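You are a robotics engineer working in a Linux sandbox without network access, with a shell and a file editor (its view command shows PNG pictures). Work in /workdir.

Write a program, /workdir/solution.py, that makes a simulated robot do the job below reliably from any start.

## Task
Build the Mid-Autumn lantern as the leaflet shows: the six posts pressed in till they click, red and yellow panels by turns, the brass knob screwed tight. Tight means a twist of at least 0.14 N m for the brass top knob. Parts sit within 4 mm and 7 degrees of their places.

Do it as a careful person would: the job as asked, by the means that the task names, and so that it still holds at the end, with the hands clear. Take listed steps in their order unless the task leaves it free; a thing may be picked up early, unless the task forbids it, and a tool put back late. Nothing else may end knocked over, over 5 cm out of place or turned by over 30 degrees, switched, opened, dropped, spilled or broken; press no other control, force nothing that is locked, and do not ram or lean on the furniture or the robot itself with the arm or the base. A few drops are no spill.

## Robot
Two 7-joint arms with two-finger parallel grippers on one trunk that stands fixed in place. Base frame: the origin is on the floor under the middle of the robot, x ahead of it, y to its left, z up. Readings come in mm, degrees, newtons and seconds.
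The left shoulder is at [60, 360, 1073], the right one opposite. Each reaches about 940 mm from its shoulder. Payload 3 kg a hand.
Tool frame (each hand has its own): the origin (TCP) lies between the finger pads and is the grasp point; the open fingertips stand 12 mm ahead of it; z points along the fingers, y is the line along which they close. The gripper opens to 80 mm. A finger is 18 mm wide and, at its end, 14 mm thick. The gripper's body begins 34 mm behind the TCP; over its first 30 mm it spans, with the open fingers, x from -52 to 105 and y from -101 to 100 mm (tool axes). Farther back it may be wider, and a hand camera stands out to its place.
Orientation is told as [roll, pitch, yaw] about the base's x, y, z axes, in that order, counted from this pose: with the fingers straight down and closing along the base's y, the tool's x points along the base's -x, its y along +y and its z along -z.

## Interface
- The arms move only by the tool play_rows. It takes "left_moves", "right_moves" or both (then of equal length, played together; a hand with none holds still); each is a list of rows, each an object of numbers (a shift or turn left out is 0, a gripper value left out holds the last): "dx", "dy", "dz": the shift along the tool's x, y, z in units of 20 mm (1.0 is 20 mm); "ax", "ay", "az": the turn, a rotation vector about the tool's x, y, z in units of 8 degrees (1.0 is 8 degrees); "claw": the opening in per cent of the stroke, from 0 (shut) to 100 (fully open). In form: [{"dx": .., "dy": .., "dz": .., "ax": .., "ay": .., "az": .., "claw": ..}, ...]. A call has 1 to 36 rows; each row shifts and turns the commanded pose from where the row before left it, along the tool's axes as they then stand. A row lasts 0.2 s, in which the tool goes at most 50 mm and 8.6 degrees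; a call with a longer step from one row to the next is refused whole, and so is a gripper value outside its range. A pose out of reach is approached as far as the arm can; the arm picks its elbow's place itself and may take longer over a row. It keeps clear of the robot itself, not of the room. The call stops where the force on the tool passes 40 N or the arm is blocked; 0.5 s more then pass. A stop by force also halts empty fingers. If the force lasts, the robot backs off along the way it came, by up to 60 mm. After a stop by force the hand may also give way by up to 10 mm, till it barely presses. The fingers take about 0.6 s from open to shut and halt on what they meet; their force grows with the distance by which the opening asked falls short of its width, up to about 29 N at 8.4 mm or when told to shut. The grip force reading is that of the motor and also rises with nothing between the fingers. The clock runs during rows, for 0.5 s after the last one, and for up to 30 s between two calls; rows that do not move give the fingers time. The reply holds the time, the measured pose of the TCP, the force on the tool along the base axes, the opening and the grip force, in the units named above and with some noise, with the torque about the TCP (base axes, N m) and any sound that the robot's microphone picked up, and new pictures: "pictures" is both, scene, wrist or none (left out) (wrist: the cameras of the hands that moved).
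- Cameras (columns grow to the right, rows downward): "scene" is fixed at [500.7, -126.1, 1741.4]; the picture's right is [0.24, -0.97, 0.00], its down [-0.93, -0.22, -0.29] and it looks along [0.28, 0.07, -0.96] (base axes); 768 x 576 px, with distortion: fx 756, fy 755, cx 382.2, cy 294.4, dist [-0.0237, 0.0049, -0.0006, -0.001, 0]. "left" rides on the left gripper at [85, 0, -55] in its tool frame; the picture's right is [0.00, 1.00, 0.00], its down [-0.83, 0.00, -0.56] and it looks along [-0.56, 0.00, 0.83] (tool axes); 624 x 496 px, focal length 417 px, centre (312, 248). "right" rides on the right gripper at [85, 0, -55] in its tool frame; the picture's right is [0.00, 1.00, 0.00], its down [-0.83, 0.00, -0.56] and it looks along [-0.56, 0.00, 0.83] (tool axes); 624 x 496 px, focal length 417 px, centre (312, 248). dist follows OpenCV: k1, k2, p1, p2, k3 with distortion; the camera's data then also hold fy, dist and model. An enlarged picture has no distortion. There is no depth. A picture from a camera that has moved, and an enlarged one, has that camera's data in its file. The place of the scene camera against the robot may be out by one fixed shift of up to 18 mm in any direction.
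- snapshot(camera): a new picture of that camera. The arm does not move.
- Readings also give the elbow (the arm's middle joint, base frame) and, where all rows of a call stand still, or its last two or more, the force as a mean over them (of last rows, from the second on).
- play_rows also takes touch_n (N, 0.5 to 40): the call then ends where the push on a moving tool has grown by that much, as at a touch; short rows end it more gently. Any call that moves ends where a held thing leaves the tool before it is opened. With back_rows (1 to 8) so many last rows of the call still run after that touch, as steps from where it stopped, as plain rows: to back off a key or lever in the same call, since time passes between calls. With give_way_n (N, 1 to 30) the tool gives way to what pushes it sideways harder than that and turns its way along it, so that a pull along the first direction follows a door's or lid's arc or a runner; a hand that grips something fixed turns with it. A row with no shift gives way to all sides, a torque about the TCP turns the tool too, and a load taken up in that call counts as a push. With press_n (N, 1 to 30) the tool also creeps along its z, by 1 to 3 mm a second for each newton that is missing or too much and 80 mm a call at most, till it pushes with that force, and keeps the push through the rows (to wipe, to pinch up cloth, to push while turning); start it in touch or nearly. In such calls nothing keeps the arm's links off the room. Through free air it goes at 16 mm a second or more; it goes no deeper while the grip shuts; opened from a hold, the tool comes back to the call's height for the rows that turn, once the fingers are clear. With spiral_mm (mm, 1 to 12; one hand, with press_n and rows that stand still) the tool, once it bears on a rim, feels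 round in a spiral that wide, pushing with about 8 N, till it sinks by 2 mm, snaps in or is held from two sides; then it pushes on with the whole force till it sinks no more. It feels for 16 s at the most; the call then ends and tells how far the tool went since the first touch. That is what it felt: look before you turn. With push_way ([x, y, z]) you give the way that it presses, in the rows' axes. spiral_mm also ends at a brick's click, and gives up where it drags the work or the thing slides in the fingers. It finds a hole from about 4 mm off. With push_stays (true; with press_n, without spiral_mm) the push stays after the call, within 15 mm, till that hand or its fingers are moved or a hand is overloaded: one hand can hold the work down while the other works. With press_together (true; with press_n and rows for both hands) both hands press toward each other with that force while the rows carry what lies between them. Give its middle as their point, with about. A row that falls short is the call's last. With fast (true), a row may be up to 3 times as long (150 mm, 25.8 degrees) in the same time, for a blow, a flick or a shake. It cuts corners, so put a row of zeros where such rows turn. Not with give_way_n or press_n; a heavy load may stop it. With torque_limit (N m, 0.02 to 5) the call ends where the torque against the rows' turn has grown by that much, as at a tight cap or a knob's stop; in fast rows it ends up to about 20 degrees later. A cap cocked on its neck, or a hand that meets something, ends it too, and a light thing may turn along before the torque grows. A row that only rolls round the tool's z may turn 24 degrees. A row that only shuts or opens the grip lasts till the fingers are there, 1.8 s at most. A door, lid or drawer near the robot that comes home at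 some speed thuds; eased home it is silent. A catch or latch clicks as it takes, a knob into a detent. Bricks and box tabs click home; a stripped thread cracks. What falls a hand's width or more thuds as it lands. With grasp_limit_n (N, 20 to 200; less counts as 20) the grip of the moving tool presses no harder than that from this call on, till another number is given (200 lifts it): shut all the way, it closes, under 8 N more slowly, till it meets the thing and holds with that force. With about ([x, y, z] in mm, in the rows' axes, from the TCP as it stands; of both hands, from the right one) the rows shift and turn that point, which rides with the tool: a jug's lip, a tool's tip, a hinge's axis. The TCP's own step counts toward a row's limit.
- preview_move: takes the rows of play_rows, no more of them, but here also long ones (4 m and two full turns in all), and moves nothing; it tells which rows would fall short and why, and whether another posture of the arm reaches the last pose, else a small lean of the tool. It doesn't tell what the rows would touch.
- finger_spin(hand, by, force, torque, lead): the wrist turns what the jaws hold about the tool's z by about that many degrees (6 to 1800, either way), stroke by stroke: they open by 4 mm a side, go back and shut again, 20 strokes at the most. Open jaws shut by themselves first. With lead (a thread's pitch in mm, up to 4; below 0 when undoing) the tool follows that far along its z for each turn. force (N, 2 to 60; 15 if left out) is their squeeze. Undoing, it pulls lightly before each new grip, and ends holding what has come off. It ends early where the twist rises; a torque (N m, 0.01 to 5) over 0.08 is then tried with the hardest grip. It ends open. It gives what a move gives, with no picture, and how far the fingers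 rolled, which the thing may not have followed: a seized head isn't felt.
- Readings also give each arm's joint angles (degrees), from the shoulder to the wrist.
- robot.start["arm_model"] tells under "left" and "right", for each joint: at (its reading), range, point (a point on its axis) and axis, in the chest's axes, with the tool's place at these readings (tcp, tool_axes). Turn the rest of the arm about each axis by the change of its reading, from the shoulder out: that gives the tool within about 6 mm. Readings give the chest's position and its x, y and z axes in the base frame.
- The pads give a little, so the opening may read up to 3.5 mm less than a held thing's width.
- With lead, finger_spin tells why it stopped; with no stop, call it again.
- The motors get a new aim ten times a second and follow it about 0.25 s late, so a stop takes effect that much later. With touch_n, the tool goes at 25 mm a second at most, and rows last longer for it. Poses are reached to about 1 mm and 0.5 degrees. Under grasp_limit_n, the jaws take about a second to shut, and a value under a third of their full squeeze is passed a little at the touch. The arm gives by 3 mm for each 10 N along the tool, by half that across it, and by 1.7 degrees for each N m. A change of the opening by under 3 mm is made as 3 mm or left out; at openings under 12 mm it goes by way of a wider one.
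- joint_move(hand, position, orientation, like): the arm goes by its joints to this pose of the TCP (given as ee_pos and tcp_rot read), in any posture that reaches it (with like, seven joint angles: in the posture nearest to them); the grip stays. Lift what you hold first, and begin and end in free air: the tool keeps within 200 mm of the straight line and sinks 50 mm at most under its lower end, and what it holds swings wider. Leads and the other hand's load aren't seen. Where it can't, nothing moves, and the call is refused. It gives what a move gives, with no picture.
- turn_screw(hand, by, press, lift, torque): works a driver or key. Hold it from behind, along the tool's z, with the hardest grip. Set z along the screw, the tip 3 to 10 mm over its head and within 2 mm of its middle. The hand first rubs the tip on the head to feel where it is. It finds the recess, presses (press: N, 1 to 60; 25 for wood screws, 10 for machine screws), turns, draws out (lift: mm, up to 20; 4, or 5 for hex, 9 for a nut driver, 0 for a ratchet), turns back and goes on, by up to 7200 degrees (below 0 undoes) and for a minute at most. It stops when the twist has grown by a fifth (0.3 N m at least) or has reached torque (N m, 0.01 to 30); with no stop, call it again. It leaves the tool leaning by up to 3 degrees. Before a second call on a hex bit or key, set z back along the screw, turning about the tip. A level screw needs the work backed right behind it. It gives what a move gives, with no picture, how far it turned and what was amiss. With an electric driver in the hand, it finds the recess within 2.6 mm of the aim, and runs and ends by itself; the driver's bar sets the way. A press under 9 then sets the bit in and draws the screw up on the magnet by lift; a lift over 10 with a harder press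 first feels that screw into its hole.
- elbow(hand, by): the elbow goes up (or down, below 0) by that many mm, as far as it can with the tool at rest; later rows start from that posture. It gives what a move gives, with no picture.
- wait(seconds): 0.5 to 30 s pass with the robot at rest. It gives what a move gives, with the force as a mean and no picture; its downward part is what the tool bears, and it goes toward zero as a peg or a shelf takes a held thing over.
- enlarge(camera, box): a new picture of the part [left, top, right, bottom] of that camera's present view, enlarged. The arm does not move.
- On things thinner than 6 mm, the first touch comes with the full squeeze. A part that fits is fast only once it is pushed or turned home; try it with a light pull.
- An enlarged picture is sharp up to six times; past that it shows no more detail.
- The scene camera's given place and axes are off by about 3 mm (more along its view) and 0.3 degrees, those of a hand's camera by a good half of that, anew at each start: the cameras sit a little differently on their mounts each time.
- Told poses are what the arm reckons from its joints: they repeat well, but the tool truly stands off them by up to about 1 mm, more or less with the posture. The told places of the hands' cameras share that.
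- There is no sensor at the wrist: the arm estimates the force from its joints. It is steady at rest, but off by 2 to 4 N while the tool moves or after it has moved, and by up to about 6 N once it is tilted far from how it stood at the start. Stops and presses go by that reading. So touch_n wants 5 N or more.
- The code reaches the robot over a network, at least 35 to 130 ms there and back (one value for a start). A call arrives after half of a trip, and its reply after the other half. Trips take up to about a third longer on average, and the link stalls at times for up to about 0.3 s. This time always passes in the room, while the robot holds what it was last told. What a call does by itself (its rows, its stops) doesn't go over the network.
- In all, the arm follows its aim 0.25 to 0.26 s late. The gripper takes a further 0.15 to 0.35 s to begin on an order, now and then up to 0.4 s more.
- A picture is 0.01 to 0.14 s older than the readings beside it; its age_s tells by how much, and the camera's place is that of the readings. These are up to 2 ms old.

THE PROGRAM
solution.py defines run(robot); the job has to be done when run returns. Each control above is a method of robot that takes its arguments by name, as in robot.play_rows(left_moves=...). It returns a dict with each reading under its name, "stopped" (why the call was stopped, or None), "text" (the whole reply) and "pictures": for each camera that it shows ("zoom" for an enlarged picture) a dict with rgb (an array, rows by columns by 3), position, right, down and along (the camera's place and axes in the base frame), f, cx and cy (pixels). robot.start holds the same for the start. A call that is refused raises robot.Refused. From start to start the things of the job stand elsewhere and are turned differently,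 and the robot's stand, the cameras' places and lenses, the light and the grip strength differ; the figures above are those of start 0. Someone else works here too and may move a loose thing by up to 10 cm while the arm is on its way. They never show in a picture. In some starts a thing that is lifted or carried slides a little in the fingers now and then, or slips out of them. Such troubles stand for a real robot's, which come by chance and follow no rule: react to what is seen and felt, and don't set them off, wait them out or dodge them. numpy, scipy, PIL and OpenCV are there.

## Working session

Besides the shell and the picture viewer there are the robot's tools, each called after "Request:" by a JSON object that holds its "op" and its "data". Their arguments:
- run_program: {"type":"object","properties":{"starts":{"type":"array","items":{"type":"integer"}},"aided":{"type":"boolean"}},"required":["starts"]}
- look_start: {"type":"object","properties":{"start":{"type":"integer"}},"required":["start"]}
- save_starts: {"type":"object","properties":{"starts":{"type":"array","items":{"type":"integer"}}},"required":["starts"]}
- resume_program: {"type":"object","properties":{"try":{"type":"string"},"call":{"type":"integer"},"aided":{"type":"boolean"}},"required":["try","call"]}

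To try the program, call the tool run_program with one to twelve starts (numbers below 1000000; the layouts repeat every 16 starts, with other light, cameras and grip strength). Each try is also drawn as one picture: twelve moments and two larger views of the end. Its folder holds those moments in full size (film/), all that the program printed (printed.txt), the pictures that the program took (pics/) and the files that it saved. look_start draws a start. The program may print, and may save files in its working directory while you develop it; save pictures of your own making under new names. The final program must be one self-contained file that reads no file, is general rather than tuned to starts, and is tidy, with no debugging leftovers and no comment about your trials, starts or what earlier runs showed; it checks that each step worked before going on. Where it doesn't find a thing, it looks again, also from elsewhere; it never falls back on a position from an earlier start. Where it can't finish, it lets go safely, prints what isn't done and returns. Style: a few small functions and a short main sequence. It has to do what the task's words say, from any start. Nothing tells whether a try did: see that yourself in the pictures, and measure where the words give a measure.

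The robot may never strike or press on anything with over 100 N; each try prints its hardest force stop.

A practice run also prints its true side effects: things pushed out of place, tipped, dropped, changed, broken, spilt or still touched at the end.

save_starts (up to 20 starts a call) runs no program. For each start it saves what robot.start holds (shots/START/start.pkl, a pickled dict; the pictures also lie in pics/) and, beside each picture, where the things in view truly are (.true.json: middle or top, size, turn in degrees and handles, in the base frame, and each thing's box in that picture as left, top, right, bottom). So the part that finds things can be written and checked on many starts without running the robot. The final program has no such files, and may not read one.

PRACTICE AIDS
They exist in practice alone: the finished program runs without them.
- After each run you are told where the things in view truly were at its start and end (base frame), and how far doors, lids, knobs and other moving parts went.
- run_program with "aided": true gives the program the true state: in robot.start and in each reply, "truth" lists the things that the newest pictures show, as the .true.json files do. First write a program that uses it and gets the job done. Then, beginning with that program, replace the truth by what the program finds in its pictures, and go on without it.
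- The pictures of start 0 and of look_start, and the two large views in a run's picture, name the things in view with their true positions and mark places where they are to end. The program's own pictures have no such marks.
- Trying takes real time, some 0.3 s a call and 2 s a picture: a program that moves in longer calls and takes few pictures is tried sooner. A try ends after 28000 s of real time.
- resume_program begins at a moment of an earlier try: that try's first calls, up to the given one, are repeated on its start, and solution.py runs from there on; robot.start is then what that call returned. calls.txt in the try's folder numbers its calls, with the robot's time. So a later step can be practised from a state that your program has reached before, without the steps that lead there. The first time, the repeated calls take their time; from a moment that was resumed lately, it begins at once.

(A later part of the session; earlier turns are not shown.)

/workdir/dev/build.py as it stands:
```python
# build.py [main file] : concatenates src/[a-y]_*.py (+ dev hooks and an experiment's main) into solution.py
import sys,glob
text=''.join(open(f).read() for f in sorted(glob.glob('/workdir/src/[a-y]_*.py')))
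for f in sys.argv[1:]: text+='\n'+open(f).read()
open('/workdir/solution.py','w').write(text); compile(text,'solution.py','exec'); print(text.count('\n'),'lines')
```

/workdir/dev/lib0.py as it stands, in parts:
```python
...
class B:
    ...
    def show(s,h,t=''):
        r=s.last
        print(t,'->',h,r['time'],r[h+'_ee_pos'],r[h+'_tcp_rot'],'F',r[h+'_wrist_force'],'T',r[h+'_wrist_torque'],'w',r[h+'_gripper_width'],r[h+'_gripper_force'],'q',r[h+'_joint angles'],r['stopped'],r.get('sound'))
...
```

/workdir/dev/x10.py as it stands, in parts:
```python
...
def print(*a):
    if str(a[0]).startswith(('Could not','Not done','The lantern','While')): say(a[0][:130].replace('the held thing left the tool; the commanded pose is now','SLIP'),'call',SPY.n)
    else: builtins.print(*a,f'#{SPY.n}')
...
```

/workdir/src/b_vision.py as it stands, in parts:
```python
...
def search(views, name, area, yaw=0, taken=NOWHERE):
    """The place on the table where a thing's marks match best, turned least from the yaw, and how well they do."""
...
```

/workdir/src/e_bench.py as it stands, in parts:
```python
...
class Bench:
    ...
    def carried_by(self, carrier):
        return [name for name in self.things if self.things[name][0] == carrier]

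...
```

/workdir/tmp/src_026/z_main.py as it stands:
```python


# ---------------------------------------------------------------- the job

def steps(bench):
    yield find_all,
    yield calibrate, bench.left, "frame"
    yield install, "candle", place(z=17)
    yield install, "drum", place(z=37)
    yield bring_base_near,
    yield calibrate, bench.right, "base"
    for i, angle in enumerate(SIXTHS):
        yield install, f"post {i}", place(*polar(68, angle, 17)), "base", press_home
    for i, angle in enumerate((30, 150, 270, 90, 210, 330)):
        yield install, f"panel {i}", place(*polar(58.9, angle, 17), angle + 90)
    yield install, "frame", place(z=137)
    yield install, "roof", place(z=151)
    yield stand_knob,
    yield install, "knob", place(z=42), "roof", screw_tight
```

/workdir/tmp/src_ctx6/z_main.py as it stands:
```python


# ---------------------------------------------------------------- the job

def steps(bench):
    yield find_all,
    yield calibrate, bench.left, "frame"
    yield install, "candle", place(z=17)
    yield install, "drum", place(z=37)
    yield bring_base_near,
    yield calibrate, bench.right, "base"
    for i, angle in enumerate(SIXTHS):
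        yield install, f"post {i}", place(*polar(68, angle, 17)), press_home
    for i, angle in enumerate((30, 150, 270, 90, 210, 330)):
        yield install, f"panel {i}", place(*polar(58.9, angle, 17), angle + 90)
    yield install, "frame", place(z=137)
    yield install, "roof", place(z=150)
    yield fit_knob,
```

View /workdir/runs/041_start79/film.png

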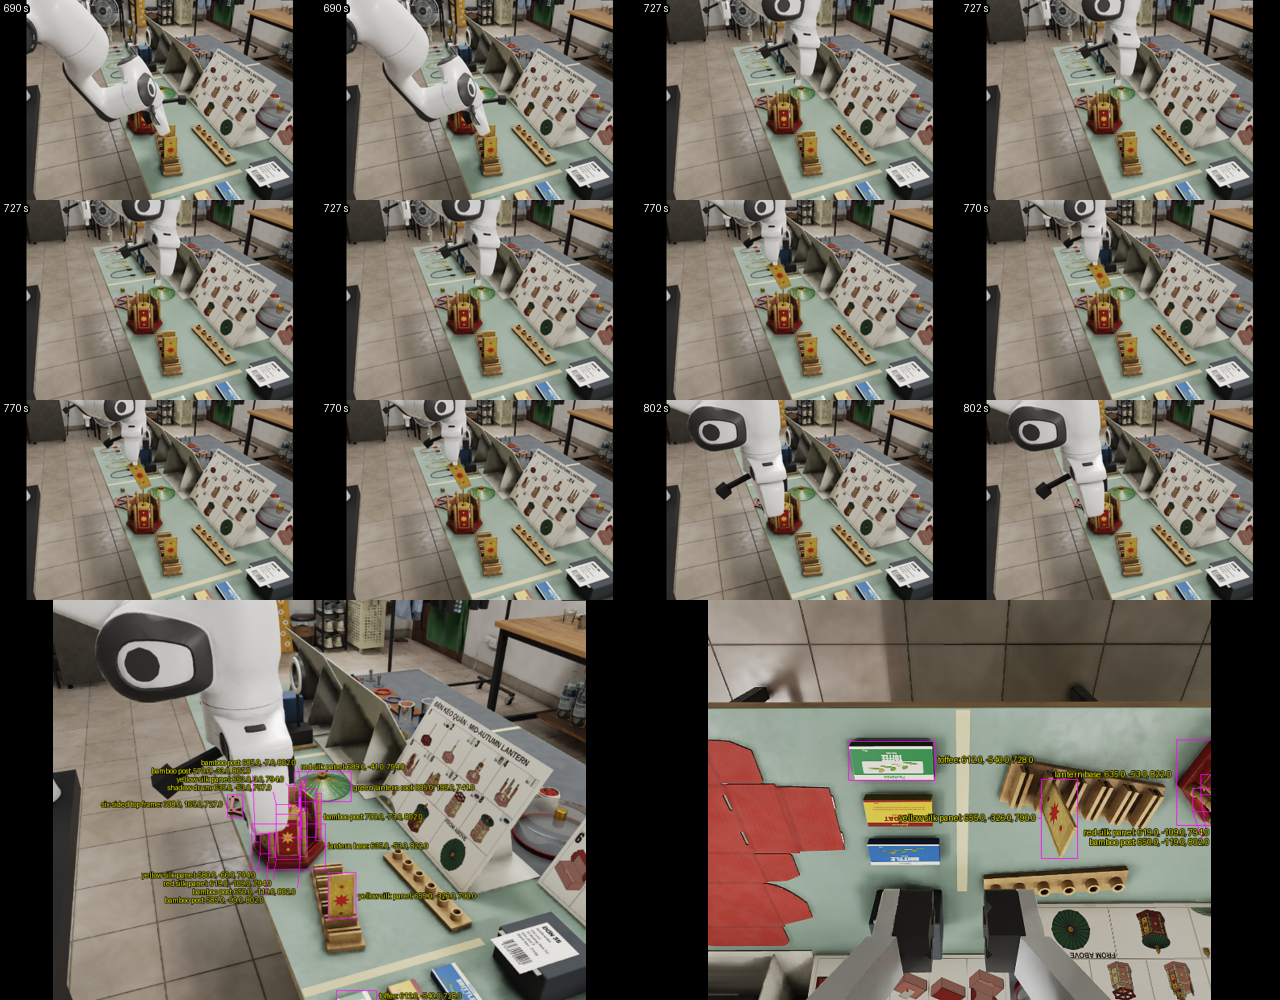

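```bash
cd /workdir && grep -H "held thing left" runs/0[23]*/log.txt | grep -v practice | sed -E 's/runs\/([0-9]+)_start([0-9]+)\/log.txt:([0-9]+) (.) play_rows ([0-9]+) \{.*\} t[0-9.]+ (\[[^]]*\]).*stopped in (row [0-9]+).*one(.*)\[.*/\1_\2 \3 \4 n\5 \6 \7 \8/' | cut -c1-100
cat > dev/x14.py <<'E'
import random
def before(bench,i):
    """practice drops: one in each of some steps"""
    global DROPS
    if 'DROPS' not in globals():
        random.seed(int(SPY.start['left_ee_pos'][0]*10)+SEED)
        DROPS={random.choice((2,3)),random.randrange(6,9),random.randrange(9,12),random.randrange(12,15),random.randrange(15,18)}
    SPY.armed=lambda: bench.carried_by('left') or bench.carried_by('right')
    if i in DROPS: DROPS.remove(i); SPY.drop=random.choice((2,3,3,4,5,7,10))
def work_through(bench,stage):
    while title := next((title for title in stage if persist(bench, title, *stage[title])), None): del stage[title]
    for title,step in stage.items():
        say('GIVEN UP',title)
        if step[0] is not install: return False
        if step[1] in bench.lost: bench.lost.remove(step[1]); del bench.things[step[1]]
    return True
_persist2=persist; TRIED={}
def persist(bench,title,*a):
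    TRIED[title]=TRIED.get(title,0)+1
    return _persist2(bench,title,*a)
_say=say; SAID=set()
def say(*a):
    if a[0] in SAID and 'GIVEN' not in a[0]: builtins.print(*a)
    else: SAID.add(a[0]); _say(*a)
SEED=0
E
python dev/build.py dev/hooks.py src/z_main.py dev/x10.py dev/x14.py
```

```text
025_17 110 l n36 [603.2, -147.6, 878.5] row 5   
025_26 84 l n17 [616.8, 14.6, 902.4] row 5   
026_36 56 l n4 [654.3, 225.9, 829.0] row 4   
026_36 546 l n36 [606.5, 299.1, 922.8] row 6  thud 
026_38 96 l n25 [619.3, -133.7, 984.3] row 9  thud 
026_44 532 l n33 [804.6, 243.5, 921.4] row 4   
026_45 136 r n19 [771.3, -370.9, 984.1] row 4   
029_39 752 l n3 [628.0, -104.8, 924.7] row 3   
032_61 168 r n18 [706.1, -163.3, 1056.7] row 10  thud 
032_62 484 l n14 [792.7, 112.8, 973.5] row 5  thud 
032_63 82 l n23 [611.4, 280.8, 862.3] row 19  thud 
033_12 112 l n24 [647.7, -37.9, 878.2] row 5   
036_70 144 l n26 [616.5, -195.2, 861.5] row 4   
036_71 33 l n36 [586.2, 184.7, 1023.9] row 6  thud 
036_75 33 l n36 [662.3, 142.1, 987.7] row 5  thud 
036_77 110 l n17 [772.0, -8.9, 923.8] row 4   
036_77 185 r n18 [770.1, -328.7, 983.7] row 4   
036_79 398 r n36 [629.4, -228.0, 1062.7] row 19  thud 
036_79 466 l n22 [641.4, 175.3, 878.3] row 4   
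1629 lines
```

Request:
{"op": "run_program", "data": {"starts": [1,2,4,5,8,11], "aided": true}}

```text
start 1: the program ran to its end; ended at 3644 s after 1798 calls; force stops 0; side effects: lan panel2 on the floor; picture: runs/042_start1/film.png
truly, at the start (base frame, mm): lantern base middle [814.0, -40.0, 822.0], turned -92.0 degrees; red silk panel middle [684.0, -170.0, 790.0], turned 6.0 degrees; yellow silk panel middle [696.0, -281.0, 790.0], turned 6.0 degrees; red silk panel middle [688.0, -205.0, 790.0], turned 6.0 degrees; shadow drum middle [609.0, 240.0, 759.0], turned 25.0 degrees; yellow silk panel middle [700.0, -319.0, 790.0], turned 6.0 degrees; red silk panel middle [692.0, -243.0, 790.0], turned 6.0 degrees; yellow silk panel middle [704.0, -359.0, 790.0], turned 6.0 degrees; green lantern roof middle [805.0, 195.0, 741.0], turned -90.0 degrees; electric candle middle [686.0, 281.0, 762.0], turned 160.0 degrees; six-sided top frame middle [632.0, 75.0, 727.0], turned -88.0 degrees; bamboo post middle [851.0, -194.0, 797.0], turned -4.0 degrees; bamboo post middle [848.0, -236.0, 797.0], turned -4.0 degrees; bamboo post middle [844.0, -277.0, 797.0], turned -4.0 degrees; bamboo post middle [841.0, -319.0, 797.0], turned -4.0 degrees; bamboo post middle [838.0, -361.0, 797.0], turned -4.0 degrees
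truly, at the end (base frame, mm): lantern base middle [630.0, -54.0, 822.0], turned 21.0 degrees; red silk panel middle [608.0, 0.0, 794.0], turned -159.0 degrees; yellow silk panel middle [504.0, -214.0, 2.0], turned 32.0 degrees; shadow drum middle [630.0, -54.0, 797.0], turned -115.0 degrees; yellow silk panel middle [652.0, -113.0, 794.0], turned 21.0 degrees; red silk panel middle [591.0, -103.0, 794.0], turned 141.0 degrees; yellow silk panel middle [575.0, -46.0, 794.0], turned 81.0 degrees; green lantern roof middle [630.0, -55.0, 891.0], turned 11.0 degrees; electric candle middle [630.0, -55.0, 778.0], turned 18.0 degrees; six-sided top frame middle [630.0, -55.0, 863.0], turned -39.0 degrees; bamboo post middle [776.0, -77.0, 726.0], turned -20.0 degrees; bamboo post middle [840.0, -273.0, 798.0], turned -5.0 degrees; bamboo post middle [567.0, -79.0, 802.0], turned 142.0 degrees; bamboo post middle [746.0, -254.0, 726.0], turned -5.0 degrees; brass top knob middle [630.0, -54.0, 928.0], turned -78.0 degrees; toffee middle [612.0, -540.0, 728.0], turned -90.0 degrees
Could not put on the candle: the left arm did not get there: the held thing left the tool (practice drop). call 33
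Could not press in post 2: the right arm did not get there: the held thing left the tool (practice drop). call 244
Could not press in post 2: there is no way to carry the post. call 292
Could not press in post 4: the post is not where it should be. call 416
Could not press in post 4: there is no way to carry the post. call 472
Could not press in post 5: the right arm did not get there: the held thing left the tool (practice drop). call 531
Could not press in post 5: the fingers met something on the way down. call 585
Could not press in post 5: there is no way to carry the post. call 734
GIVEN UP press in post 2
GIVEN UP press in post 4
GIVEN UP press in post 5
Could not slide in panel 1: the left arm did not get there: the held thing left the tool (practice drop). call 1282
Could not slide in panel 6: the right arm did not get there: the held thing left the tool (practice drop). call 1475
Could not slide in panel 6: there is no way to carry the panel. call 1528
GIVEN UP slide in panel 6
The lantern is built. call 1798

start 2: the program ran to its end; ended at 4121 s after 2030 calls; force stops 0; side effects: none; picture: runs/042_start2/film.png
truly, at the start (base frame, mm): lantern base middle [812.0, -80.0, 822.0], turned -90.0 degrees; red silk panel middle [676.0, -186.0, 790.0], turned -21.0 degrees; yellow silk panel middle [635.0, -290.0, 790.0], turned -21.0 degrees; red silk panel middle [663.0, -219.0, 790.0], turned -21.0 degrees; shadow drum middle [757.0, 324.0, 759.0], turned -176.0 degrees; yellow silk panel middle [621.0, -325.0, 790.0], turned -21.0 degrees; red silk panel middle [649.0, -254.0, 790.0], turned -21.0 degrees; yellow silk panel middle [606.0, -363.0, 790.0], turned -21.0 degrees; green lantern roof middle [805.0, 145.0,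 741.0], turned -90.0 degrees; electric candle middle [680.0, 253.0, 762.0], turned -50.0 degrees; six-sided top frame middle [616.0, 107.0, 727.0], turned -159.0 degrees; bamboo post middle [870.0, -220.0, 797.0], turned -6.0 degrees; bamboo post middle [866.0, -262.0, 797.0], turned -6.0 degrees; bamboo post middle [861.0, -304.0, 797.0], turned -6.0 degrees; bamboo post middle [857.0, -345.0, 797.0], turned -6.0 degrees; bamboo post middle [853.0, -387.0, 797.0], turned -6.0 degrees
truly, at the end (base frame, mm): lantern base middle [632.0, -40.0, 822.0], turned -104.0 degrees; red silk panel middle [683.0, -177.0, 790.0], turned -23.0 degrees; shadow drum middle [584.0, 84.0, 747.0], turned -65.0 degrees; green lantern roof middle [632.0, -39.0, 887.0], turned -122.0 degrees; bamboo post middle [868.0, -217.0, 797.0], turned -5.0 degrees; bamboo post middle [865.0, -259.0, 797.0], turned -5.0 degrees; bamboo post middle [857.0, -170.0, 726.0], turned 143.0 degrees; bamboo post middle [865.0, -319.0, 738.0], turned -62.0 degrees; brass top knob middle [632.0, -40.0, 926.0], turned 54.0 degrees; black lead middle [632.0, 462.0, 723.0]; toffee middle [612.0, -590.0, 728.0], turned -90.0 degrees; panel rack middle [643.0, -266.0, 736.0], turned -113.0 degrees; black plug middle [721.0, 416.0, 726.0], turned -90.0 degrees; black plug middle [720.0, 508.0, 725.0], turned -90.0 degrees; nougat middle [696.0, -590.0, 728.0], turned -90.0 degrees; yellow plug middle [723.0, 567.0, 726.0], turned -90.0 degrees
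Could not put on the drum: the left arm did not get there: the held thing left the tool (practice drop). call 60
Could not put on the drum: the left arm did not get there: out of reach. call 153
GIVEN UP put on the drum
Could not bring the base within reach: the left arm did not get there: stopped in row 8 (left hand): the held thing left the tool; call 347
Could not press in post 3: the right arm did not get there: the held thing left the tool (practice drop). call 483
Could not press in post 3: there is no way to carry the post. call 563
Could not press in post 4: the post is not where it should be. call 733
Could not press in post 4: the post cannot be found. call 815
Could not press in post 4: there is no way to carry the post. call 1053
Could not press in post 5: the right arm did not get there: the held thing left the tool (practice drop). call 1054
Could not press in post 5: there is no way to carry the post. call 1103
Could not press in post 6: there is no way to carry the post. call 1145
GIVEN UP press in post 3
GIVEN UP press in post 4
GIVEN UP press in post 5
GIVEN UP press in post 6
Could not slide in panel 3: the left arm did not get there: the held thing left the tool (practice drop). call 1280
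Could not slide in panel 3: it is not between the fingers. call 1345
Could not slide in panel 3: there is no way to carry the panel. call 1398
GIVEN UP slide in panel 3
Could not slide in panel 5: the right arm did not get there: the held thing left the tool (practice drop). call 1469
Could not screw the knob tight: the left arm did not get there: stopped in row 10 (left hand): the held thing left the tool; the c call 1650
Could not screw the knob tight: the left arm did not get there: stopped in row 4 (left hand): the held thing left the tool; the co call 1831
The lantern is built. call 2030

start 4: the program ran to its end; ended at 3706 s after 2125 calls; force stops 7, the hardest at 40 N; side effects: none; picture: runs/042_start4/film.png
truly, at the start (base frame, mm): lantern base middle [815.0, -23.0, 822.0], turned -92.0 degrees; red silk panel middle [676.0, -141.0, 790.0], turned -19.0 degrees; yellow silk panel middle [640.0, -247.0, 790.0], turned -19.0 degrees; red silk panel middle [665.0, -175.0, 790.0], turned -19.0 degrees; shadow drum middle [655.0, 227.0, 759.0], turned -7.0 degrees; yellow silk panel middle [628.0, -283.0, 790.0], turned -19.0 degrees; red silk panel middle [653.0, -211.0, 790.0], turned -19.0 degrees; yellow silk panel middle [615.0, -321.0, 790.0], turned -19.0 degrees; green lantern roof middle [805.0, 195.0, 741.0], turned -90.0 degrees; electric candle middle [783.0, 384.0, 762.0], turned -22.0 degrees; six-sided top frame middle [628.0, 50.0, 727.0], turned 6.0 degrees; bamboo post middle [863.0, -195.0, 797.0], turned -11.0 degrees; bamboo post middle [855.0, -237.0, 797.0], turned -11.0 degrees; bamboo post middle [847.0, -278.0, 797.0], turned -11.0 degrees; bamboo post middle [839.0, -319.0, 797.0], turned -11.0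 degrees; bamboo post middle [832.0, -360.0, 797.0], turned -11.0 degrees
truly, at the end (base frame, mm): lantern base middle [635.0, -2.0, 822.0], turned 148.0 degrees; yellow silk panel middle [608.0, 46.0, 794.0], turned -152.0 degrees; red silk panel middle [572.0, -1.0, 794.0], turned 88.0 degrees; shadow drum middle [635.0, -2.0, 775.0], turned -39.0 degrees; yellow silk panel middle [726.0, -332.0, 744.0], turned -45.0 degrees; red silk panel middle [662.0, -51.0, 794.0], turned -152.0 degrees; yellow silk panel middle [690.0, -3.0, 794.0], turned 88.0 degrees; green lantern roof middle [636.0, -2.0, 891.0], turned -44.0 degrees; electric candle middle [882.0, 357.0, 735.0], turned -97.0 degrees; six-sided top frame middle [636.0, -2.0, 863.0], turned 88.0 degrees; bamboo post middle [575.0, -34.0, 802.0], turned -61.0 degrees; bamboo post middle [706.0, -172.0, 737.0], turned 69.0 degrees; bamboo post middle [693.0, -38.0, 802.0], turned 178.0 degrees; bamboo post middle [633.0, -70.0, 802.0], turned -167.0 degrees; brass top knob middle [635.0, -2.0, 928.0], turned 160.0 degrees; toffee middle [612.0, -540.0, 728.0], turned -90.0 degrees
Could not put on the candle: the left arm did not get there: the held thing left the tool (practice drop). call 32
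Could not put on the candle: the left arm did not get there: stopped in row 4 (left hand): the force on the tool passed its limit  call 72
Could not put on the candle: the left arm did not get there: stopped in row 5 (left hand): the force on the tool passed its limit  call 113
GIVEN UP put on the candle
Could not put on the drum: the drum is not where it should be. call 368
Could not press in post 3: the right arm did not get there: the held thing left the tool (practice drop). call 537
Could not press in post 4: the right arm did not get there: the held thing left the tool (practice drop). call 660
Could not press in post 4: there is no way to carry the post. call 752
GIVEN UP press in post 4
Could not slide in panel 2: the right arm did not get there: the held thing left the tool (practice drop). call 1519
Could not slide in panel 6: the right arm did not get there: the held thing left the tool (practice drop). call 1681
Could not slide in panel 6: there is no way to carry the panel. call 1742
GIVEN UP slide in panel 6
The lantern is built. call 2125

start 5: the program ran to its end; ended at 4923 s after 2674 calls; force stops 1, the hardest at 72 N; side effects: lan panel2 on the floor; picture: runs/042_start5/film.png
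truly, at the start (base frame, mm): lantern base middle [802.0, 35.0, 822.0], turned -86.0 degrees; red silk panel middle [636.0, -138.0, 790.0], turned 0.0 degrees; yellow silk panel middle [635.0, -250.0, 790.0], turned 0.0 degrees; red silk panel middle [635.0, -174.0, 790.0], turned 0.0 degrees; shadow drum middle [747.0, 374.0, 759.0], turned -13.0 degrees; yellow silk panel middle [635.0, -288.0, 790.0], turned 0.0 degrees; red silk panel middle [635.0, -212.0, 790.0], turned 0.0 degrees; yellow silk panel middle [635.0, -328.0, 790.0], turned 0.0 degrees; green lantern roof middle [805.0, 245.0, 741.0], turned -90.0 degrees; electric candle middle [632.0, 411.0, 762.0], turned -35.0 degrees; six-sided top frame middle [635.0, 139.0, 727.0], turned 92.0 degrees; bamboo post middle [750.0, -140.0, 797.0], turned 30.0 degrees; bamboo post middle [771.0, -176.0, 797.0], turned 30.0 degrees; bamboo post middle [792.0, -212.0, 797.0], turned 30.0 degrees; bamboo post middle [813.0, -249.0, 797.0], turned 30.0 degrees; bamboo post middle [834.0, -285.0, 797.0], turned 30.0 degrees
truly, at the end (base frame, mm): lantern base middle [635.0, -13.0, 822.0], turned 14.0 degrees; red silk panel middle [621.0, 40.0, 794.0], turned 14.0 degrees; yellow silk panel middle [291.0, -244.0, 24.0], turned -91.0 degrees; shadow drum middle [753.0, 513.0, 757.0], turned -13.0 degrees; yellow silk panel middle [679.0, 31.0, 794.0], turned 134.0 degrees; red silk panel middle [595.0, -52.0, 794.0], turned 134.0 degrees; yellow silk panel middle [581.0, 2.0, 794.0], turned 74.0 degrees; green lantern roof middle [634.0, -13.0, 891.0], turned -17.0 degrees; electric candle middle [635.0, -13.0, 778.0], turned -172.0 degrees; six-sided top frame middle [634.0, -13.0, 863.0], turned 14.0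 degrees; bamboo post middle [617.0, -79.0, 802.0], turned -30.0 degrees; bamboo post middle [569.0, -30.0, 802.0], turned -135.0 degrees; bamboo post middle [587.0, 35.0, 802.0], turned 135.0 degrees; bamboo post middle [594.0, -41.0, 873.0], turned -24.0 degrees; brass top knob middle [635.0, -13.0, 928.0], turned 140.0 degrees; toffee middle [612.0, -490.0, 728.0], turned -90.0 degrees
Could not put on the drum: the left arm did not get there: the held thing left the tool (practice drop). call 58
Could not put on the drum: there is no way to carry the drum. call 105
GIVEN UP put on the drum
Could not press in post 1: the right arm did not get there: the held thing left the tool (practice drop). call 234
Could not press in post 1: the right arm did not get there: stopped in row 6 (right hand): the force on the tool passed its limit  call 327
Could not press in post 1: there is no way to carry the post. call 419
Could not press in post 2: the right arm did not get there: out of reach. call 528
Could not press in post 3: the right arm did not get there: out of reach. call 604
Could not press in post 4: the right arm did not get there: the held thing left the tool (practice drop). call 1140
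GIVEN UP press in post 1
Could not slide in panel 1: the right arm did not get there: the held thing left the tool (practice drop). call 1946
Could not slide in panel 5: the right arm did not get there: the held thing left the tool (practice drop). call 2104
Could not slide in panel 5: it is not between the fingers. call 2160
Could not slide in panel 5: there is no way to carry the panel. call 2362
GIVEN UP slide in panel 5
The lantern is built. call 2674

start 8: the program ran to its end; ended at 3212 s after 1657 calls; force stops 0; side effects: none; picture: runs/042_start8/film.png
truly, at the start (base frame, mm): lantern base middle [821.0, -21.0, 822.0], turned -85.0 degrees; red silk panel middle [667.0, -126.0, 790.0], turned 5.0 degrees; yellow silk panel middle [677.0, -238.0, 790.0], turned 5.0 degrees; red silk panel middle [670.0, -162.0, 790.0], turned 5.0 degrees; shadow drum middle [741.0, 347.0, 759.0], turned 46.0 degrees; yellow silk panel middle [680.0, -275.0, 790.0], turned 5.0 degrees; red silk panel middle [673.0, -200.0, 790.0], turned 5.0 degrees; yellow silk panel middle [683.0, -315.0, 790.0], turned 5.0 degrees; green lantern roof middle [790.0, 192.0, 741.0], turned -83.0 degrees; electric candle middle [617.0, 229.0, 762.0], turned 157.0 degrees; six-sided top frame middle [610.0, 50.0, 727.0], turned 93.0 degrees; bamboo post middle [767.0, -213.0, 797.0], turned 8.0 degrees; bamboo post middle [773.0, -255.0, 797.0], turned 8.0 degrees; bamboo post middle [779.0, -296.0, 797.0], turned 8.0 degrees; bamboo post middle [785.0, -338.0, 797.0], turned 8.0 degrees; bamboo post middle [792.0, -380.0, 797.0], turned 8.0 degrees
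truly, at the end (base frame, mm): lantern base middle [632.0, -1.0, 822.0], turned 83.0 degrees; red silk panel middle [577.0, 5.0, 794.0], turned -97.0 degrees; yellow silk panel middle [599.0, -46.0, 794.0], turned 143.0 degrees; shadow drum middle [766.0, 428.0, 757.0], turned -112.0 degrees; red silk panel middle [790.0, -178.0, 730.0], turned 64.0 degrees; yellow silk panel middle [722.0, -290.0, 753.0], turned -110.0 degrees; green lantern roof middle [632.0, -1.0, 891.0], turned 55.0 degrees; six-sided top frame middle [632.0, -1.0, 863.0], turned -97.0 degrees; bamboo post middle [686.0, -42.0, 802.0], turned 85.0 degrees; bamboo post middle [624.0, -69.0, 802.0], turned -154.0 degrees; bamboo post middle [569.0, -28.0, 802.0], turned 38.0 degrees; bamboo post middle [577.0, 39.0, 802.0], turned 129.0 degrees; brass top knob middle [632.0, -1.0, 928.0], turned -178.0 degrees; toffee middle [612.0, -540.0, 728.0], turned -90.0 degrees; black lead middle [632.0, 512.0, 723.0]; nougat middle [696.0, -540.0, 728.0], turned -90.0 degrees
Could not put on the drum: the left arm did not get there: the held thing left the tool (practice drop). call 58
Could not put on the drum: there is no way to carry the drum. call 105
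GIVEN UP put on the drum
Could not bring the base within reach: the left arm did not get there: stopped in row 5 (left hand): the held thing left the tool; call 163
Could not press in post 2: the right arm did not get there: the held thing left the tool (practice drop). call 318
Could not press in post 3: the right arm did not get there: stopped in row 4 (right hand): the held thing left the tool; the comma call 403
Could not press in post 5: the right arm did not get there: the held thing left the tool (practice drop). call 518
Could not slide in panel 2: the right arm did not get there: the held thing left the tool (practice drop). call 711
Could not slide in panel 2: there is no way to carry the panel. call 757
GIVEN UP slide in panel 2
Could not slide in panel 5: the right arm did not get there: the held thing left the tool (practice drop). call 904
Could not slide in panel 5: there is no way to carry the panel. call 966
Could not slide in panel 5: it is not between the fingers. call 1067
GIVEN UP slide in panel 5
Could not screw the knob tight: the left arm did not get there: stopped in row 12 (left hand): the held thing left the tool; the c call 1392
Could not screw the knob tight: the left arm did not get there: stopped in row 10 (left hand): the held thing left the tool; the c call 1488
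The lantern is built. call 1657

start 11: the program ran to its end; ended at 4102 s after 1764 calls; force stops 0; side effects: none; picture: runs/042_start11/film.png
truly, at the start (base frame, mm): lantern base middle [816.0, -74.0, 822.0], turned -90.0 degrees; red silk panel middle [683.0, -251.0, 790.0], turned -10.0 degrees; yellow silk panel middle [664.0, -362.0, 790.0], turned -10.0 degrees; red silk panel middle [677.0, -287.0, 790.0], turned -10.0 degrees; shadow drum middle [666.0, 279.0, 759.0], turned 52.0 degrees; yellow silk panel middle [658.0, -399.0, 790.0], turned -10.0 degrees; red silk panel middle [671.0, -324.0, 790.0], turned -10.0 degrees; yellow silk panel middle [651.0, -439.0, 790.0], turned -10.0 degrees; green lantern roof middle [805.0, 145.0, 741.0], turned -90.0 degrees; electric candle middle [662.0, 142.0, 762.0], turned -82.0 degrees; six-sided top frame middle [652.0, 19.0, 727.0], turned -88.0 degrees; bamboo post middle [786.0, -250.0, 797.0], turned 8.0 degrees; bamboo post middle [791.0, -292.0, 797.0], turned 8.0 degrees; bamboo post middle [797.0, -334.0, 797.0], turned 8.0 degrees; bamboo post middle [802.0, -375.0, 797.0], turned 8.0 degrees; bamboo post middle [808.0, -417.0, 797.0], turned 8.0 degrees
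truly, at the end (base frame, mm): lantern base middle [631.0, -101.0, 822.0], turned 36.0 degrees; red silk panel middle [776.0, -279.0, 750.0], turned 84.0 degrees; yellow silk panel middle [768.0, -425.0, 740.0], turned 72.0 degrees; shadow drum middle [631.0, -101.0, 797.0], turned -75.0 degrees; yellow silk panel middle [668.0, -152.0, 794.0], turned -144.0 degrees; red silk panel middle [606.0, -159.0, 794.0], turned 156.0 degrees; green lantern roof middle [631.0, -101.0, 891.0], turned 1.0 degrees; six-sided top frame middle [632.0, -101.0, 863.0], turned 96.0 degrees; bamboo post middle [721.0, -282.0, 745.0], turned 108.0 degrees; bamboo post middle [638.0, -169.0, 802.0], turned 51.0 degrees; bamboo post middle [576.0, -141.0, 802.0], turned 51.0 degrees; bamboo post middle [569.0, -73.0, 802.0], turned -39.0 degrees; brass top knob middle [631.0, -101.0, 928.0], turned -173.0 degrees; black lead middle [632.0, 462.0, 723.0]; toffee middle [612.0, -590.0, 728.0], turned -90.0 degrees; panel rack middle [667.0, -348.0, 736.0], turned -101.0 degrees
Could not put on the candle: the left arm did not get there: the held thing left the tool (practice drop). call 33
Could not bring the base within reach: the left arm did not get there: stopped in row 4 (left hand): the held thing left the tool; call 174
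Could not press in post 1: the right arm did not get there: the held thing left the tool (practice drop). call 272
Could not press in post 5: the right arm did not get there: the held thing left the tool (practice drop). call 441
Could not press in post 5: the post cannot be found. call 524
GIVEN UP press in post 5
Could not slide in panel 3: the right arm did not get there: the held thing left the tool (practice drop). call 1074
Could not slide in panel 3: there is no way to carry the panel. call 1126
GIVEN UP slide in panel 3
Could not slide in panel 4: the right arm did not get there: the held thing left the tool (practice drop). call 1184
Could not slide in panel 4: there is no way to carry the panel. call 1232
GIVEN UP slide in panel 4
The lantern is built. call 1764
```

```bash
cd /workdir
cat > dev/show.py <<'E'
# show.py run_start from to : condensed print-out between two calls
import sys,re,glob
for arg in sys.argv[1:]:
    key,a,b=arg.split(':'); run,s=key.split('_'); print('##',arg)
    for l in open(f'/workdir/runs/{run}_start{s}/full.txt'):
        m=re.search(r'(?:#|call )(\d+)\s*$',l)
        if m and int(a)<=int(m[1])<=int(b) and not re.search('again|postures|steered|stroke|measured base',l):
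            l=re.sub(r'(\d\d)\.\d*',r'\1',l); print(re.sub(r' +',' ',l.strip()).replace('[ ','[').replace('arm did not get there','')[:170])
E
python dev/show.py 042_1:244:295 042_1:400:475 042_1:531:740 042_2:60:200 042_2:483:570 042_2:1054:1110 042_2:1280:1400 042_4:32:75 042_4:660:760 042_4:1681:1745
```

```text
## 042_1:244:295
Could not press in post 2: the right : the held thing left the tool (practice drop). call 244
hunted post 1 0.65 [820 -261 740] tilt 90 #275
located post 1 0.63 [820 -261 740] tilt 90 heading 86 #292
Could not press in post 2: there is no way to carry the post. call 292
## 042_1:400:475
plan post 3 right [0 111 0 -12 12 14 0 0] [5.5, 10] [842 -282 843 24 -12 0. ] [567 -35 848 -0.15 -12 -0. ] #414
measured post 3 0.29 [6.49 5.92 0. ] #416
Could not press in post 4: the post is not where it should be. call 416
hunted post 3 0.66 [745 -255 725] tilt 90 #453
located post 3 0.7 [745 -255 725] tilt 90 heading 85 #472
Could not press in post 4: there is no way to carry the post. call 472
## 042_1:531:740
Could not press in post 5: the right : the held thing left the tool (practice drop). call 531
hunted post 4 0.66 [774 -77 725] tilt 90 #562
located post 4 0.69 [775 -77 725] tilt 90 heading 70 #578
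plan post 4 right [-7.5 12 0. -90 12 14 0. 3. ] [3.4, 6.4] [757 -126 732 69 0. 0. ] [680 42 1013 90 -48 0. ] #580
Could not press in post 5: the fingers met something on the way down. call 585
hunted post 4 0.66 [775 -77 725] tilt 90 #618
located post 4 0.7 [775 -77 725] tilt 90 heading 70 #634
plan post 4 right [-7.5 12 0. -90 12 14 0. 3. ] [3.4, 6.4] [757 -126 732 69 0. 0. ] [680 42 1013 90 -48 0. ] #636
Could not press in post 5: the fingers met something on the way down. call 641
hunted post 4 0.66 [775 -77 725] tilt 90 #674
located post 4 0.7 [775 -77 725] tilt 90 heading 70 #690
plan post 4 right [-7.5 70 0. -90 12 14 0. 3. ] [1.9, 6.2] [777 -71 732 69 0. 0. ] [680 81 1057 90 -48 0. ] #692
picked post 4 10 [-0.54 -0.9 -0.11] #697
Could not press in post 5: there is no way to carry the post. call 734
## 042_2:60:200
Could not put on the drum: the left : the held thing left the tool (practice drop). call 60
hunted drum 0.7 [721 232 746] tilt 90 #91
located drum 0.78 [721 232 746] tilt 90 heading -66 #107
plan drum left [0 84 0 -55 15 14 0 0] [3.0, 5.7] [740 189 746 -56 33 18] [620 230 804 75 -55 -0.] #109
picked drum 14 [-0.61 0.64 0.93] #114
located drum 0.71 [618 230 757] tilt 0 heading 0 #141
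plan drum left [0 84 0 55 15 20 0 0] [5.7, 2.3] [618 230 804 -109 55 0. ] [811 -79 846 -195 55 0. ] #144
measured drum 1.0 [-0.38 0.42 0. ] #146
picked drum 13 [-0.33 -1.3 0.74] #150
Could not put on the drum: the left : out of reach. call 153
Could not put on the drum: the left : out of reach. call 154
located drum 0.71 [618 234 757] tilt 0 heading 0 #196
plan drum left [0 84 0 45 15 20 0 0] [6.7, 3.4] [618 234 804 63 45 0. ] [811 -79 846 -180 45 0. ] #199
## 042_2:483:570
Could not press in post 3: the right : the held thing left the tool (practice drop). call 483
hunted post 2 0.59 [863 -319 739] tilt 89 #513
located post 2 0.66 [862 -319 740] tilt 90 heading 27 #529
plan post 2 right [-3.92 12 0. -105 12 14 0. 0. ] [3.6, 4.9] [815 -342 744 31 -14 -15 ] [680 45 1011 90 -63 0. ] #531
picked post 2 10 [-0.8 -0.94 -0.34] #537
Could not press in post 3: there is no way to carry the post. call 563
## 042_2:1054:1110
Could not press in post 5: the right : the held thing left the tool (practice drop). call 1054
hunted post 3 0.58 [808 -267 774] tilt 144 #1085
located post 3 0.55 [854 -229 836] tilt 27 heading -90 #1103
Could not press in post 5: there is no way to carry the post. call 1103
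## 042_2:1280:1400
Could not slide in panel 3: the left : the held thing left the tool (practice drop). call 1280
hunted panel 2 0.69 [691 -23 797] tilt 0 #1317
located panel 2 0.6 [632 16 781] tilt 32 heading -178 #1336
plan panel 2 right [12 117 0. 25 3.2 8. 0. 0. ] [2.1, 4.4] [591 17 826 156 55 -14] [584 -4.95 853 223 25 0. ] #1340
picked panel 2 0.0 [2.48 -0.07 0.21] #1345
Could not slide in panel 3: it is not between the fingers. call 1345
hunted panel 2 0.73 [692 -24 798] tilt 3 #1382
located panel 2 0.58 [693 -25 791] tilt 0 heading 0 #1398
Could not slide in panel 3: there is no way to carry the panel. call 1398
## 042_4:32:75
Could not put on the candle: the left : the held thing left the tool (practice drop). call 32
hunted candle 0.67 [873 355 736] tilt 98 #62
Could not put on the candle: the left : stopped in row 4 (left hand): the force on the tool passed its limit call 72
## 042_4:660:760
Could not press in post 4: the right : the held thing left the tool (practice drop). call 660
hunted post 3 0.66 [706 -173 737] tilt 80 #691
located post 3 0.66 [705 -172 734] tilt 82 heading 158 #707
plan post 3 right [-9.42 12 0. -75 12 14 0. 3. ] [3.6, 7.7] [753 -193 736 156 7.25 -4.98] [680 41 1015 90 -33 0. ] #709
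picked post 3 10 [1.25 0.39 1.09] #714
Could not press in post 4: there is no way to carry the post. call 752
## 042_4:1681:1745
Could not slide in panel 6: the right : the held thing left the tool (practice drop). call 1681
hunted panel 5 0.7 [725 -333 744 ] tilt 89 #1711
located panel 5 0.78 [725 -333 744] tilt 90 heading 152 #1728
plan panel 5 right [-24 15 0. -60 3.2 14 0. 0. ] [8.0, 9.0] [763 -353 768 152 29 0.07] [680 31 1027 90 -18 0. ] #1730
picked panel 5 3.4 [0.37 -0.17 -0.65] #1736
Could not slide in panel 6: there is no way to carry the panel. call 1742
```

```bash
cd /workdir && python dev/show.py 042_5:58:106 042_5:234:420 042_5:500:530 042_5:2104:2365 042_8:58:106 042_8:711:760 042_8:904:1070 042_11:441:525 042_11:1074:1127 042_11:1184:1233; cat dev/pics.py
```

```text
## 042_5:58:106
Could not put on the drum: the left : the held thing left the tool (practice drop). call 58
hunted drum 0.76 [752 512 759] tilt 146 #88
located drum 0.76 [752 513 759] tilt 146 heading -40 #105
Could not put on the drum: there is no way to carry the drum. call 105
## 042_5:234:420
Could not press in post 1: the right : the held thing left the tool (practice drop). call 234
hunted post 0 0.64 [602 -230 725] tilt 90 #265
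located post 0 0.49 [602 -213 725] tilt 90 heading 90 #282
hunted post 0 0.51 [572 -133 915] tilt 170 #282
located post 0 0.5 [599 -168 765] tilt 50 heading -94 #300
hunted post 0 0.63 [818 -265 740] tilt 90 #300
located post 0 0.63 [819 -266 740] tilt 90 heading 22 #321
plan post 0 right [-3.92 12 0. -105 12 14 0. 0. ] [3.0, 4.9] [770 -286 744 22 -15 -0. ] [680 45 1011 90 -63 0. ] #324
Could not press in post 1: the right : stopped in row 6 (right hand): the force on the tool passed its limit call 327
hunted post 0 0.61 [819 -265 740] tilt 90 #362
located post 0 0.64 [819 -266 740] tilt 90 heading 22 #382
plan post 0 right [-3.92 12 0. -105 12 14 0. 0. ] [3.1, 4.9] [770 -286 744 22 -15 -0. ] [680 45 1011 90 -63 0. ] #385
picked post 0 10 [0.47 0.5 -0.18] #390
Could not press in post 1: there is no way to carry the post. call 419
## 042_5:500:530
plan post 1 right [0 111 0 -12 12 14 0 0] [8.5, 9.5] [832 -289 843 -15 -12 0. ] [682 38 847 16 -12 0. ] #518
measured post 1 0.82 [0.64 4.12 0. ] #520
picked post 1 11 [0.4 -0.55 -0.6 ] #524
Could not press in post 2: the right : out of reach. call 528
Could not press in post 2: the right : out of reach. call 529
Could not press in post 2: the right : out of reach. call 530
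## 042_5:2104:2365
Could not slide in panel 5: the right : the held thing left the tool (practice drop). call 2104
hunted panel 4 0.73 [634 -446 846] tilt 31 #2135
located panel 4 0.64 [671 -509 768] tilt 118 heading 89 #2151
plan panel 4 right [9.5 117 0. 30 3.2 8. 0. 0. ] [6.1, 3.8] [669 -557 804 97 -31 -9.15] [579 -37 853 -74 30 0. ] #2153
picked panel 4 0.0 [0.15 -0.2 0.2 ] #2160
Could not slide in panel 5: it is not between the fingers. call 2160
hunted panel 4 0.53 [695 -482 733] tilt 90 #2193
located panel 4 0.53 [696 -481 734] tilt 90 heading -90 #2209
hunted panel 4 0.56 [590 -206 776] tilt 93 #2209
located panel 4 0.59 [637 -263 808] tilt 162 heading 140 #2228
plan panel 4 right [12 117 0. 25 3.2 8. 0. 0. ] [3.3, 3.7] [640 -273 868 168 9.27 -9.27] [573 -17 853 105 25 0. ] #2233
picked panel 4 0.0 [0.27 -0.57 -0.2 ] #2238
Could not slide in panel 5: it is not between the fingers. call 2238
hunted panel 4 0.65 [629 -444 866] tilt 19 #2270
located panel 4 0.63 [671 -521 772] tilt 124 heading 89 #2286
plan panel 4 right [9.5 117 0. 30 3.2 8. 0. 0. ] [6.7, 3.8] [668 -566 812 98 -25 -9.13] [579 -37 853 -74 30 0. ] #2288
picked panel 4 0.0 [0.17 -0.35 -1.45] #2294
Could not slide in panel 5: it is not between the fingers. call 2294
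hunted panel 4 0.53 [695 -482 733] tilt 90 #2328
located panel 4 0.54 [716 -525 762] tilt 111 heading 117 #2344
hunted panel 4 0.54 [586 -224 790] tilt 111 #2344
located panel 4 0.59 [618 -220 734] tilt 83 heading -94 #2362
Could not slide in panel 5: there is no way to carry the panel. call 2362
## 042_8:58:106
Could not put on the drum: the left : the held thing left the tool (practice drop). call 58
hunted drum 0.59 [760 423 766] tilt 36 #89
located drum 0.7 [763 426 759] tilt 147 heading 40 #105
Could not put on the drum: there is no way to carry the drum. call 105
## 042_8:711:760
Could not slide in panel 2: the right : the held thing left the tool (practice drop). call 711
hunted panel 1 0.8 [789 -178 730] tilt 89 #741
located panel 1 0.81 [788 -178 729] tilt 90 heading -26 #757
Could not slide in panel 2: there is no way to carry the panel. call 757
## 042_8:904:1070
Could not slide in panel 5: the right : the held thing left the tool (practice drop). call 904
hunted panel 4 0.69 [708 -309 755] tilt 89 #934
located panel 4 0.73 [707 -309 757] tilt 90 heading -176 #951
plan panel 4 right [-23 15 0. -75 3.2 14 0. 0. ] [9.5, 7.7] [750 -305 780 184 14 0.01] [680 32 1027 90 -33 0. ] #953
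picked panel 4 3.2 [0.53 0.3 0.13] #958
Could not slide in panel 5: there is no way to carry the panel. call 966
located panel 4 0.76 [707 -309 757] tilt 91 heading 5 #1004
plan panel 4 right [-22 15 0. -90 3.2 14 0. 0. ] [10, 6.4] [750 -306 779 184 -0.59 0.07] [680 33 1025 90 -48 0. ] #1006
picked panel 4 3.2 [0.14 0.92 0.29] #1012
Could not slide in panel 5: there is no way to carry the panel. call 1021
located panel 4 0.57 [655 -260 805] tilt 42 heading -165 #1060
plan panel 4 right [9.5 117 0. 30 3.2 8. 0. 0. ] [7.1, 3.6] [624 -273 855 -5.45 -8.96 15] [573 -9.24 853 106 30 0. ] #1062
picked panel 4 0.0 [-0.02 0.19 -1.17] #1067
Could not slide in panel 5: it is not between the fingers. call 1067
== 17 slide in panel 6 call 1067 t 2070 #1067
## 042_11:441:525
Could not press in post 5: the right : the held thing left the tool (practice drop). call 441
hunted post 4 0.53 [729 -279 746] tilt 99 #471
located post 4 0.51 [761 -258 903] tilt 169 heading -171 #487
hunted post 4 0.49 [642 -55 878] tilt 0 #487
located post 4 0.47 [605 -105 829] tilt 23 heading 31 #505
hunted post 4 0.51 [564 -61 836] tilt 5 #505
located post 4 0.45 [610 -66 908] tilt 0 heading 0 #524
Could not press in post 5: the post cannot be found. call 524
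## 042_11:1074:1127
Could not slide in panel 3: the right : the held thing left the tool (practice drop). call 1074
hunted panel 2 0.76 [775 -278 748] tilt 90 #1107
located panel 2 0.79 [775 -280 751] tilt 90 heading 174 #1126
Could not slide in panel 3: there is no way to carry the panel. call 1126
## 042_11:1184:1233
Could not slide in panel 4: the right : the held thing left the tool (practice drop). call 1184
hunted panel 3 0.8 [763 -425 738] tilt 76 #1215
located panel 3 0.82 [763 -425 739] tilt 104 heading 160 #1232
Could not slide in panel 4: there is no way to carry the panel. call 1232
exec(open('/workdir/dev/load.py').read())
def f(run,n):
    g=glob.glob(f'runs/{run}/f{n:04d}.jpg')
    return np.array(Image.open(g[0])) if g else view(run,n).raw
a=sys.argv[3:]
sheet([f(x.split(':')[0].replace('_','_start'),int(x.split(':')[1])) for x in a],'tmp/m.png',int(sys.argv[1]),float(sys.argv[2]))
```

```bash
cd /workdir && cat > dev/lg.sh <<'E'
# lg.sh run_start from to
awk -v a=$2 -v b=$3 '$1+0>=a && $1+0<=b' /workdir/runs/${1/_/_start}/log.txt | sed -E 's/play_rows //; s/preview_move/pv/; s/\{\} //; s/([0-9]{2})\.[0-9]/\1/g; s/, / /g; s/ \[[0-9.]+s\]//' | cut -c1-${4:-190}
E
bash dev/lg.sh 042_1 697 704; echo; bash dev/lg.sh 042_1 583 585; echo;  bash dev/lg.sh 042_2 151 156; echo; bash dev/lg.sh 042_4 68 72; echo; bash dev/lg.sh 042_5 325 328; echo; bash dev/lg.sh 042_5 526 530; echo; bash dev/lg.sh 042_8 961 966; grep -c "plan p.* left" runs/042*/full.txt
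```

```text
697 r 3 t1541 [776 -71 732] [0.2 0.4 69] F[1.0 0.7 2.0] w10 g31 q[30 72 -16 54 18 55 -54]  
698 r 4 t1542 [776 -71 757] [0.2 0.4 69] F[0.5 -1.1 0.9] w10 g31 q[31 69 -16 56 17 56 -54]  
699 r 17 t1546 [681 82 1057] [0.6 -47 89] F[2.9 -2.5 1.5] w10 g31 q[26 30 3.2 87 54 50 -93]  
700 l pv 6 every row is in reach
701 l pv 10 left hand would fall short: row 5 6 7 8 9 10 (row 5: the arm would meet the other arm; short by 26 mm and 9.0 degrees; another posture of the a
702 l pv 10 left hand would fall short: row 5 6 7 8 9 10 (row 5: the arm would meet the other arm; short by 32 mm and 11 degrees; another posture of the 
703 l pv 9 left hand would fall short: row 4 5 6 7 8 9 (row 4: the arm would meet the other arm; short by 10 mm and 3.0 degrees; another posture of the ar
704 l pv 7 left hand would fall short: row 3 4 5 6 7 (row 3: the arm would meet the other arm; short by 66 mm and 13 degrees; another posture of the arm 

583 r 7 t1287 [757 -127 766] [0.0 0.2 69] F[1.0 -0.9 2.1] w25 g0.1 q[21 57 -4.3 75 4.7 47 -53]  
584 r 4 {'touch_n': 6} t1289 [764 -128 760] [-0.9 -0.7 69] F[-0.9 -0.7 2.0] w25 g0.1 q[21 58 -4.1 74 4.7 45 -53] stopped in row 2 (right hand): the arm was blocked (forearm on something outs
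585 r 4 {'touch_n': 6} t1291 [768 -128 758] [-1.4 -1.2 68] F[1.3 -0.6 1.8] w25 g0.1 q[21 59 -3.9 73 4.8 45 -53] stopped in row 2 (right hand): the arm was blocked (forearm on something outsi

151 l 4 t346 [619 229 829] [0.3 54 -109] F[-0.6 -0.3 0.6] w13 g26 q[154 -58 -118 111 -97 101 -31]  
152 l 36 t353 [768 -52 1031] [0.2 38 165] F[0.6 -0.9 1.2] w13 g25 q[163 -78 -90 79 -109 67 -124]  
153 l 1 t354 [768 -51 1031] [0.3 38 165] F[-0.1 0.1 -1.0] w13 g26 q[163 -78 -90 79 -109 67 -124]  
154 l 35 t354 [769 -50 1041] [0.3 38 165] F[2.0 -1.6 -1.1] w13 g26 q[163 -77 -90 79 -108 67 -125]  
155 l 35 t362 [618 230 849] [-0.3 55 -110] F[2.2 0.4 0.5] w13 g25 q[150 -62 -112 113 -101 107 -33]  
156 l 11 {'touch_n': 6} t365 [618 231 805] [-0.3 55 -110] F[0.8 0.5 0.2] w13 g25 q[152 -66 -116 111 -104 105 -31] stopped in row 11 (left hand): the force on the tool changed by as much as w

68 l 6 t134 [861 282 970] [-0.2 44 179] F[-1.5 2.7 -0.6] w79 g0.1 q[3.9 39 -1.2 93 -29 3.1 -147]  
69 l 3 t135 [861 282 970] [-0.2 44 179] F[-1.7 2.6 -0.7] w79 g0.1 q[3.9 39 -1.3 93 -29 3.1 -147]  
70 l enlarge 0 {'camera': 'left' 'box': [100 236 338 425]} ['stopped' '2.62 times; it has an f cx and cy of its own' 'truth']
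71 l pv 2 every row is in reach
72 l 6 t137 [862 359 973] [-0.4 44 179] F[-1.3 2.3 0.7] w79 g0.1 q[-9.5 39 7.8 94 -29 2.6 -156] stopped in row 4 (left hand): the force on the tool passed its limit at 40 N (the readings are

325 r 11 t746 [771 -285 955] [0.3 -14 22] F[-0.8 0.0 1.2] w79 g0.0 q[37 36 -38 96 37 44 -39]  
326 r 3 t748 [770 -285 955] [0.3 -14 22] F[-1.4 -0.4 0.3] w26 g0.0 q[37 36 -38 97 37 44 -39]  
327 r 7 t749 [770 -284 808] [0.2 -14 22] F[-2.6 1.3 -0.5] w26 g0.1 q[31 49 -28 94 47 33 -46] stopped in row 6 (right hand): the force on the tool passed its limit at 72 N (the readings are f
328 r 3 t751 [771 -284 808] [0.2 -14 22] F[-2.5 0.7 -0.6] w30 g0.0 q[31 49 -28 94 47 33 -46]  

526 r 16 t1161 [686 30 1055] [0.0 -11 15] F[-1.3 0.3 0.4] w11 g27 q[163 -69 -89 78 -78 86 47]  
527 r 3 t1163 [681 37 1055] [0.1 -12 16] F[-0.8 0.1 0.2] w11 g27 q[163 -66 -91 79 -75 84 47]  
528 r 4 t1163 [681 37 1055] [0.1 -12 16] F[-1.0 0.0 0.3] w11 g28 q[163 -66 -91 79 -75 84 47]  
529 r 17 t1164 [681 36 1061] [0.1 -12 16] F[0.1 0.9 -0.7] w11 g27 q[164 -66 -91 78 -75 84 47]  
530 r 17 t1165 [683 33 1068] [0.3 -12 15] F[-0.9 -0.7 1.2] w11 g27 q[163 -64 -92 78 -73 83 46]  

961 l pv 5 every row is in reach
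962 l pv 13 left hand would fall short: row 7 8 9 10 11 12 (row 7: the arm would meet the other arm; short by 36 mm and 16 degrees; another posture of th
963 l pv 8 left hand would fall short: row 4 5 6 7 8 (row 4: the arm would meet the other arm; short by 76 mm and 11 degrees; another posture of the arm 
964 l pv 5 every row is in reach
965 l pv 8 left hand would fall short: row 4 5 6 7 8 (row 4: the arm would meet the other arm; short by 78 mm and 12 degrees; no clear posture reaches th
966 l pv 13 left hand would fall short: row 7 8 9 10 11 12 (row 7: the arm would meet the other arm; short by 34 mm and 15 degrees; another posture of th
runs/042_start1/full.txt:1
runs/042_start11/full.txt:0
runs/042_start2/full.txt:3
runs/042_start4/full.txt:2
runs/042_start5/full.txt:3
runs/042_start8/full.txt:2
```

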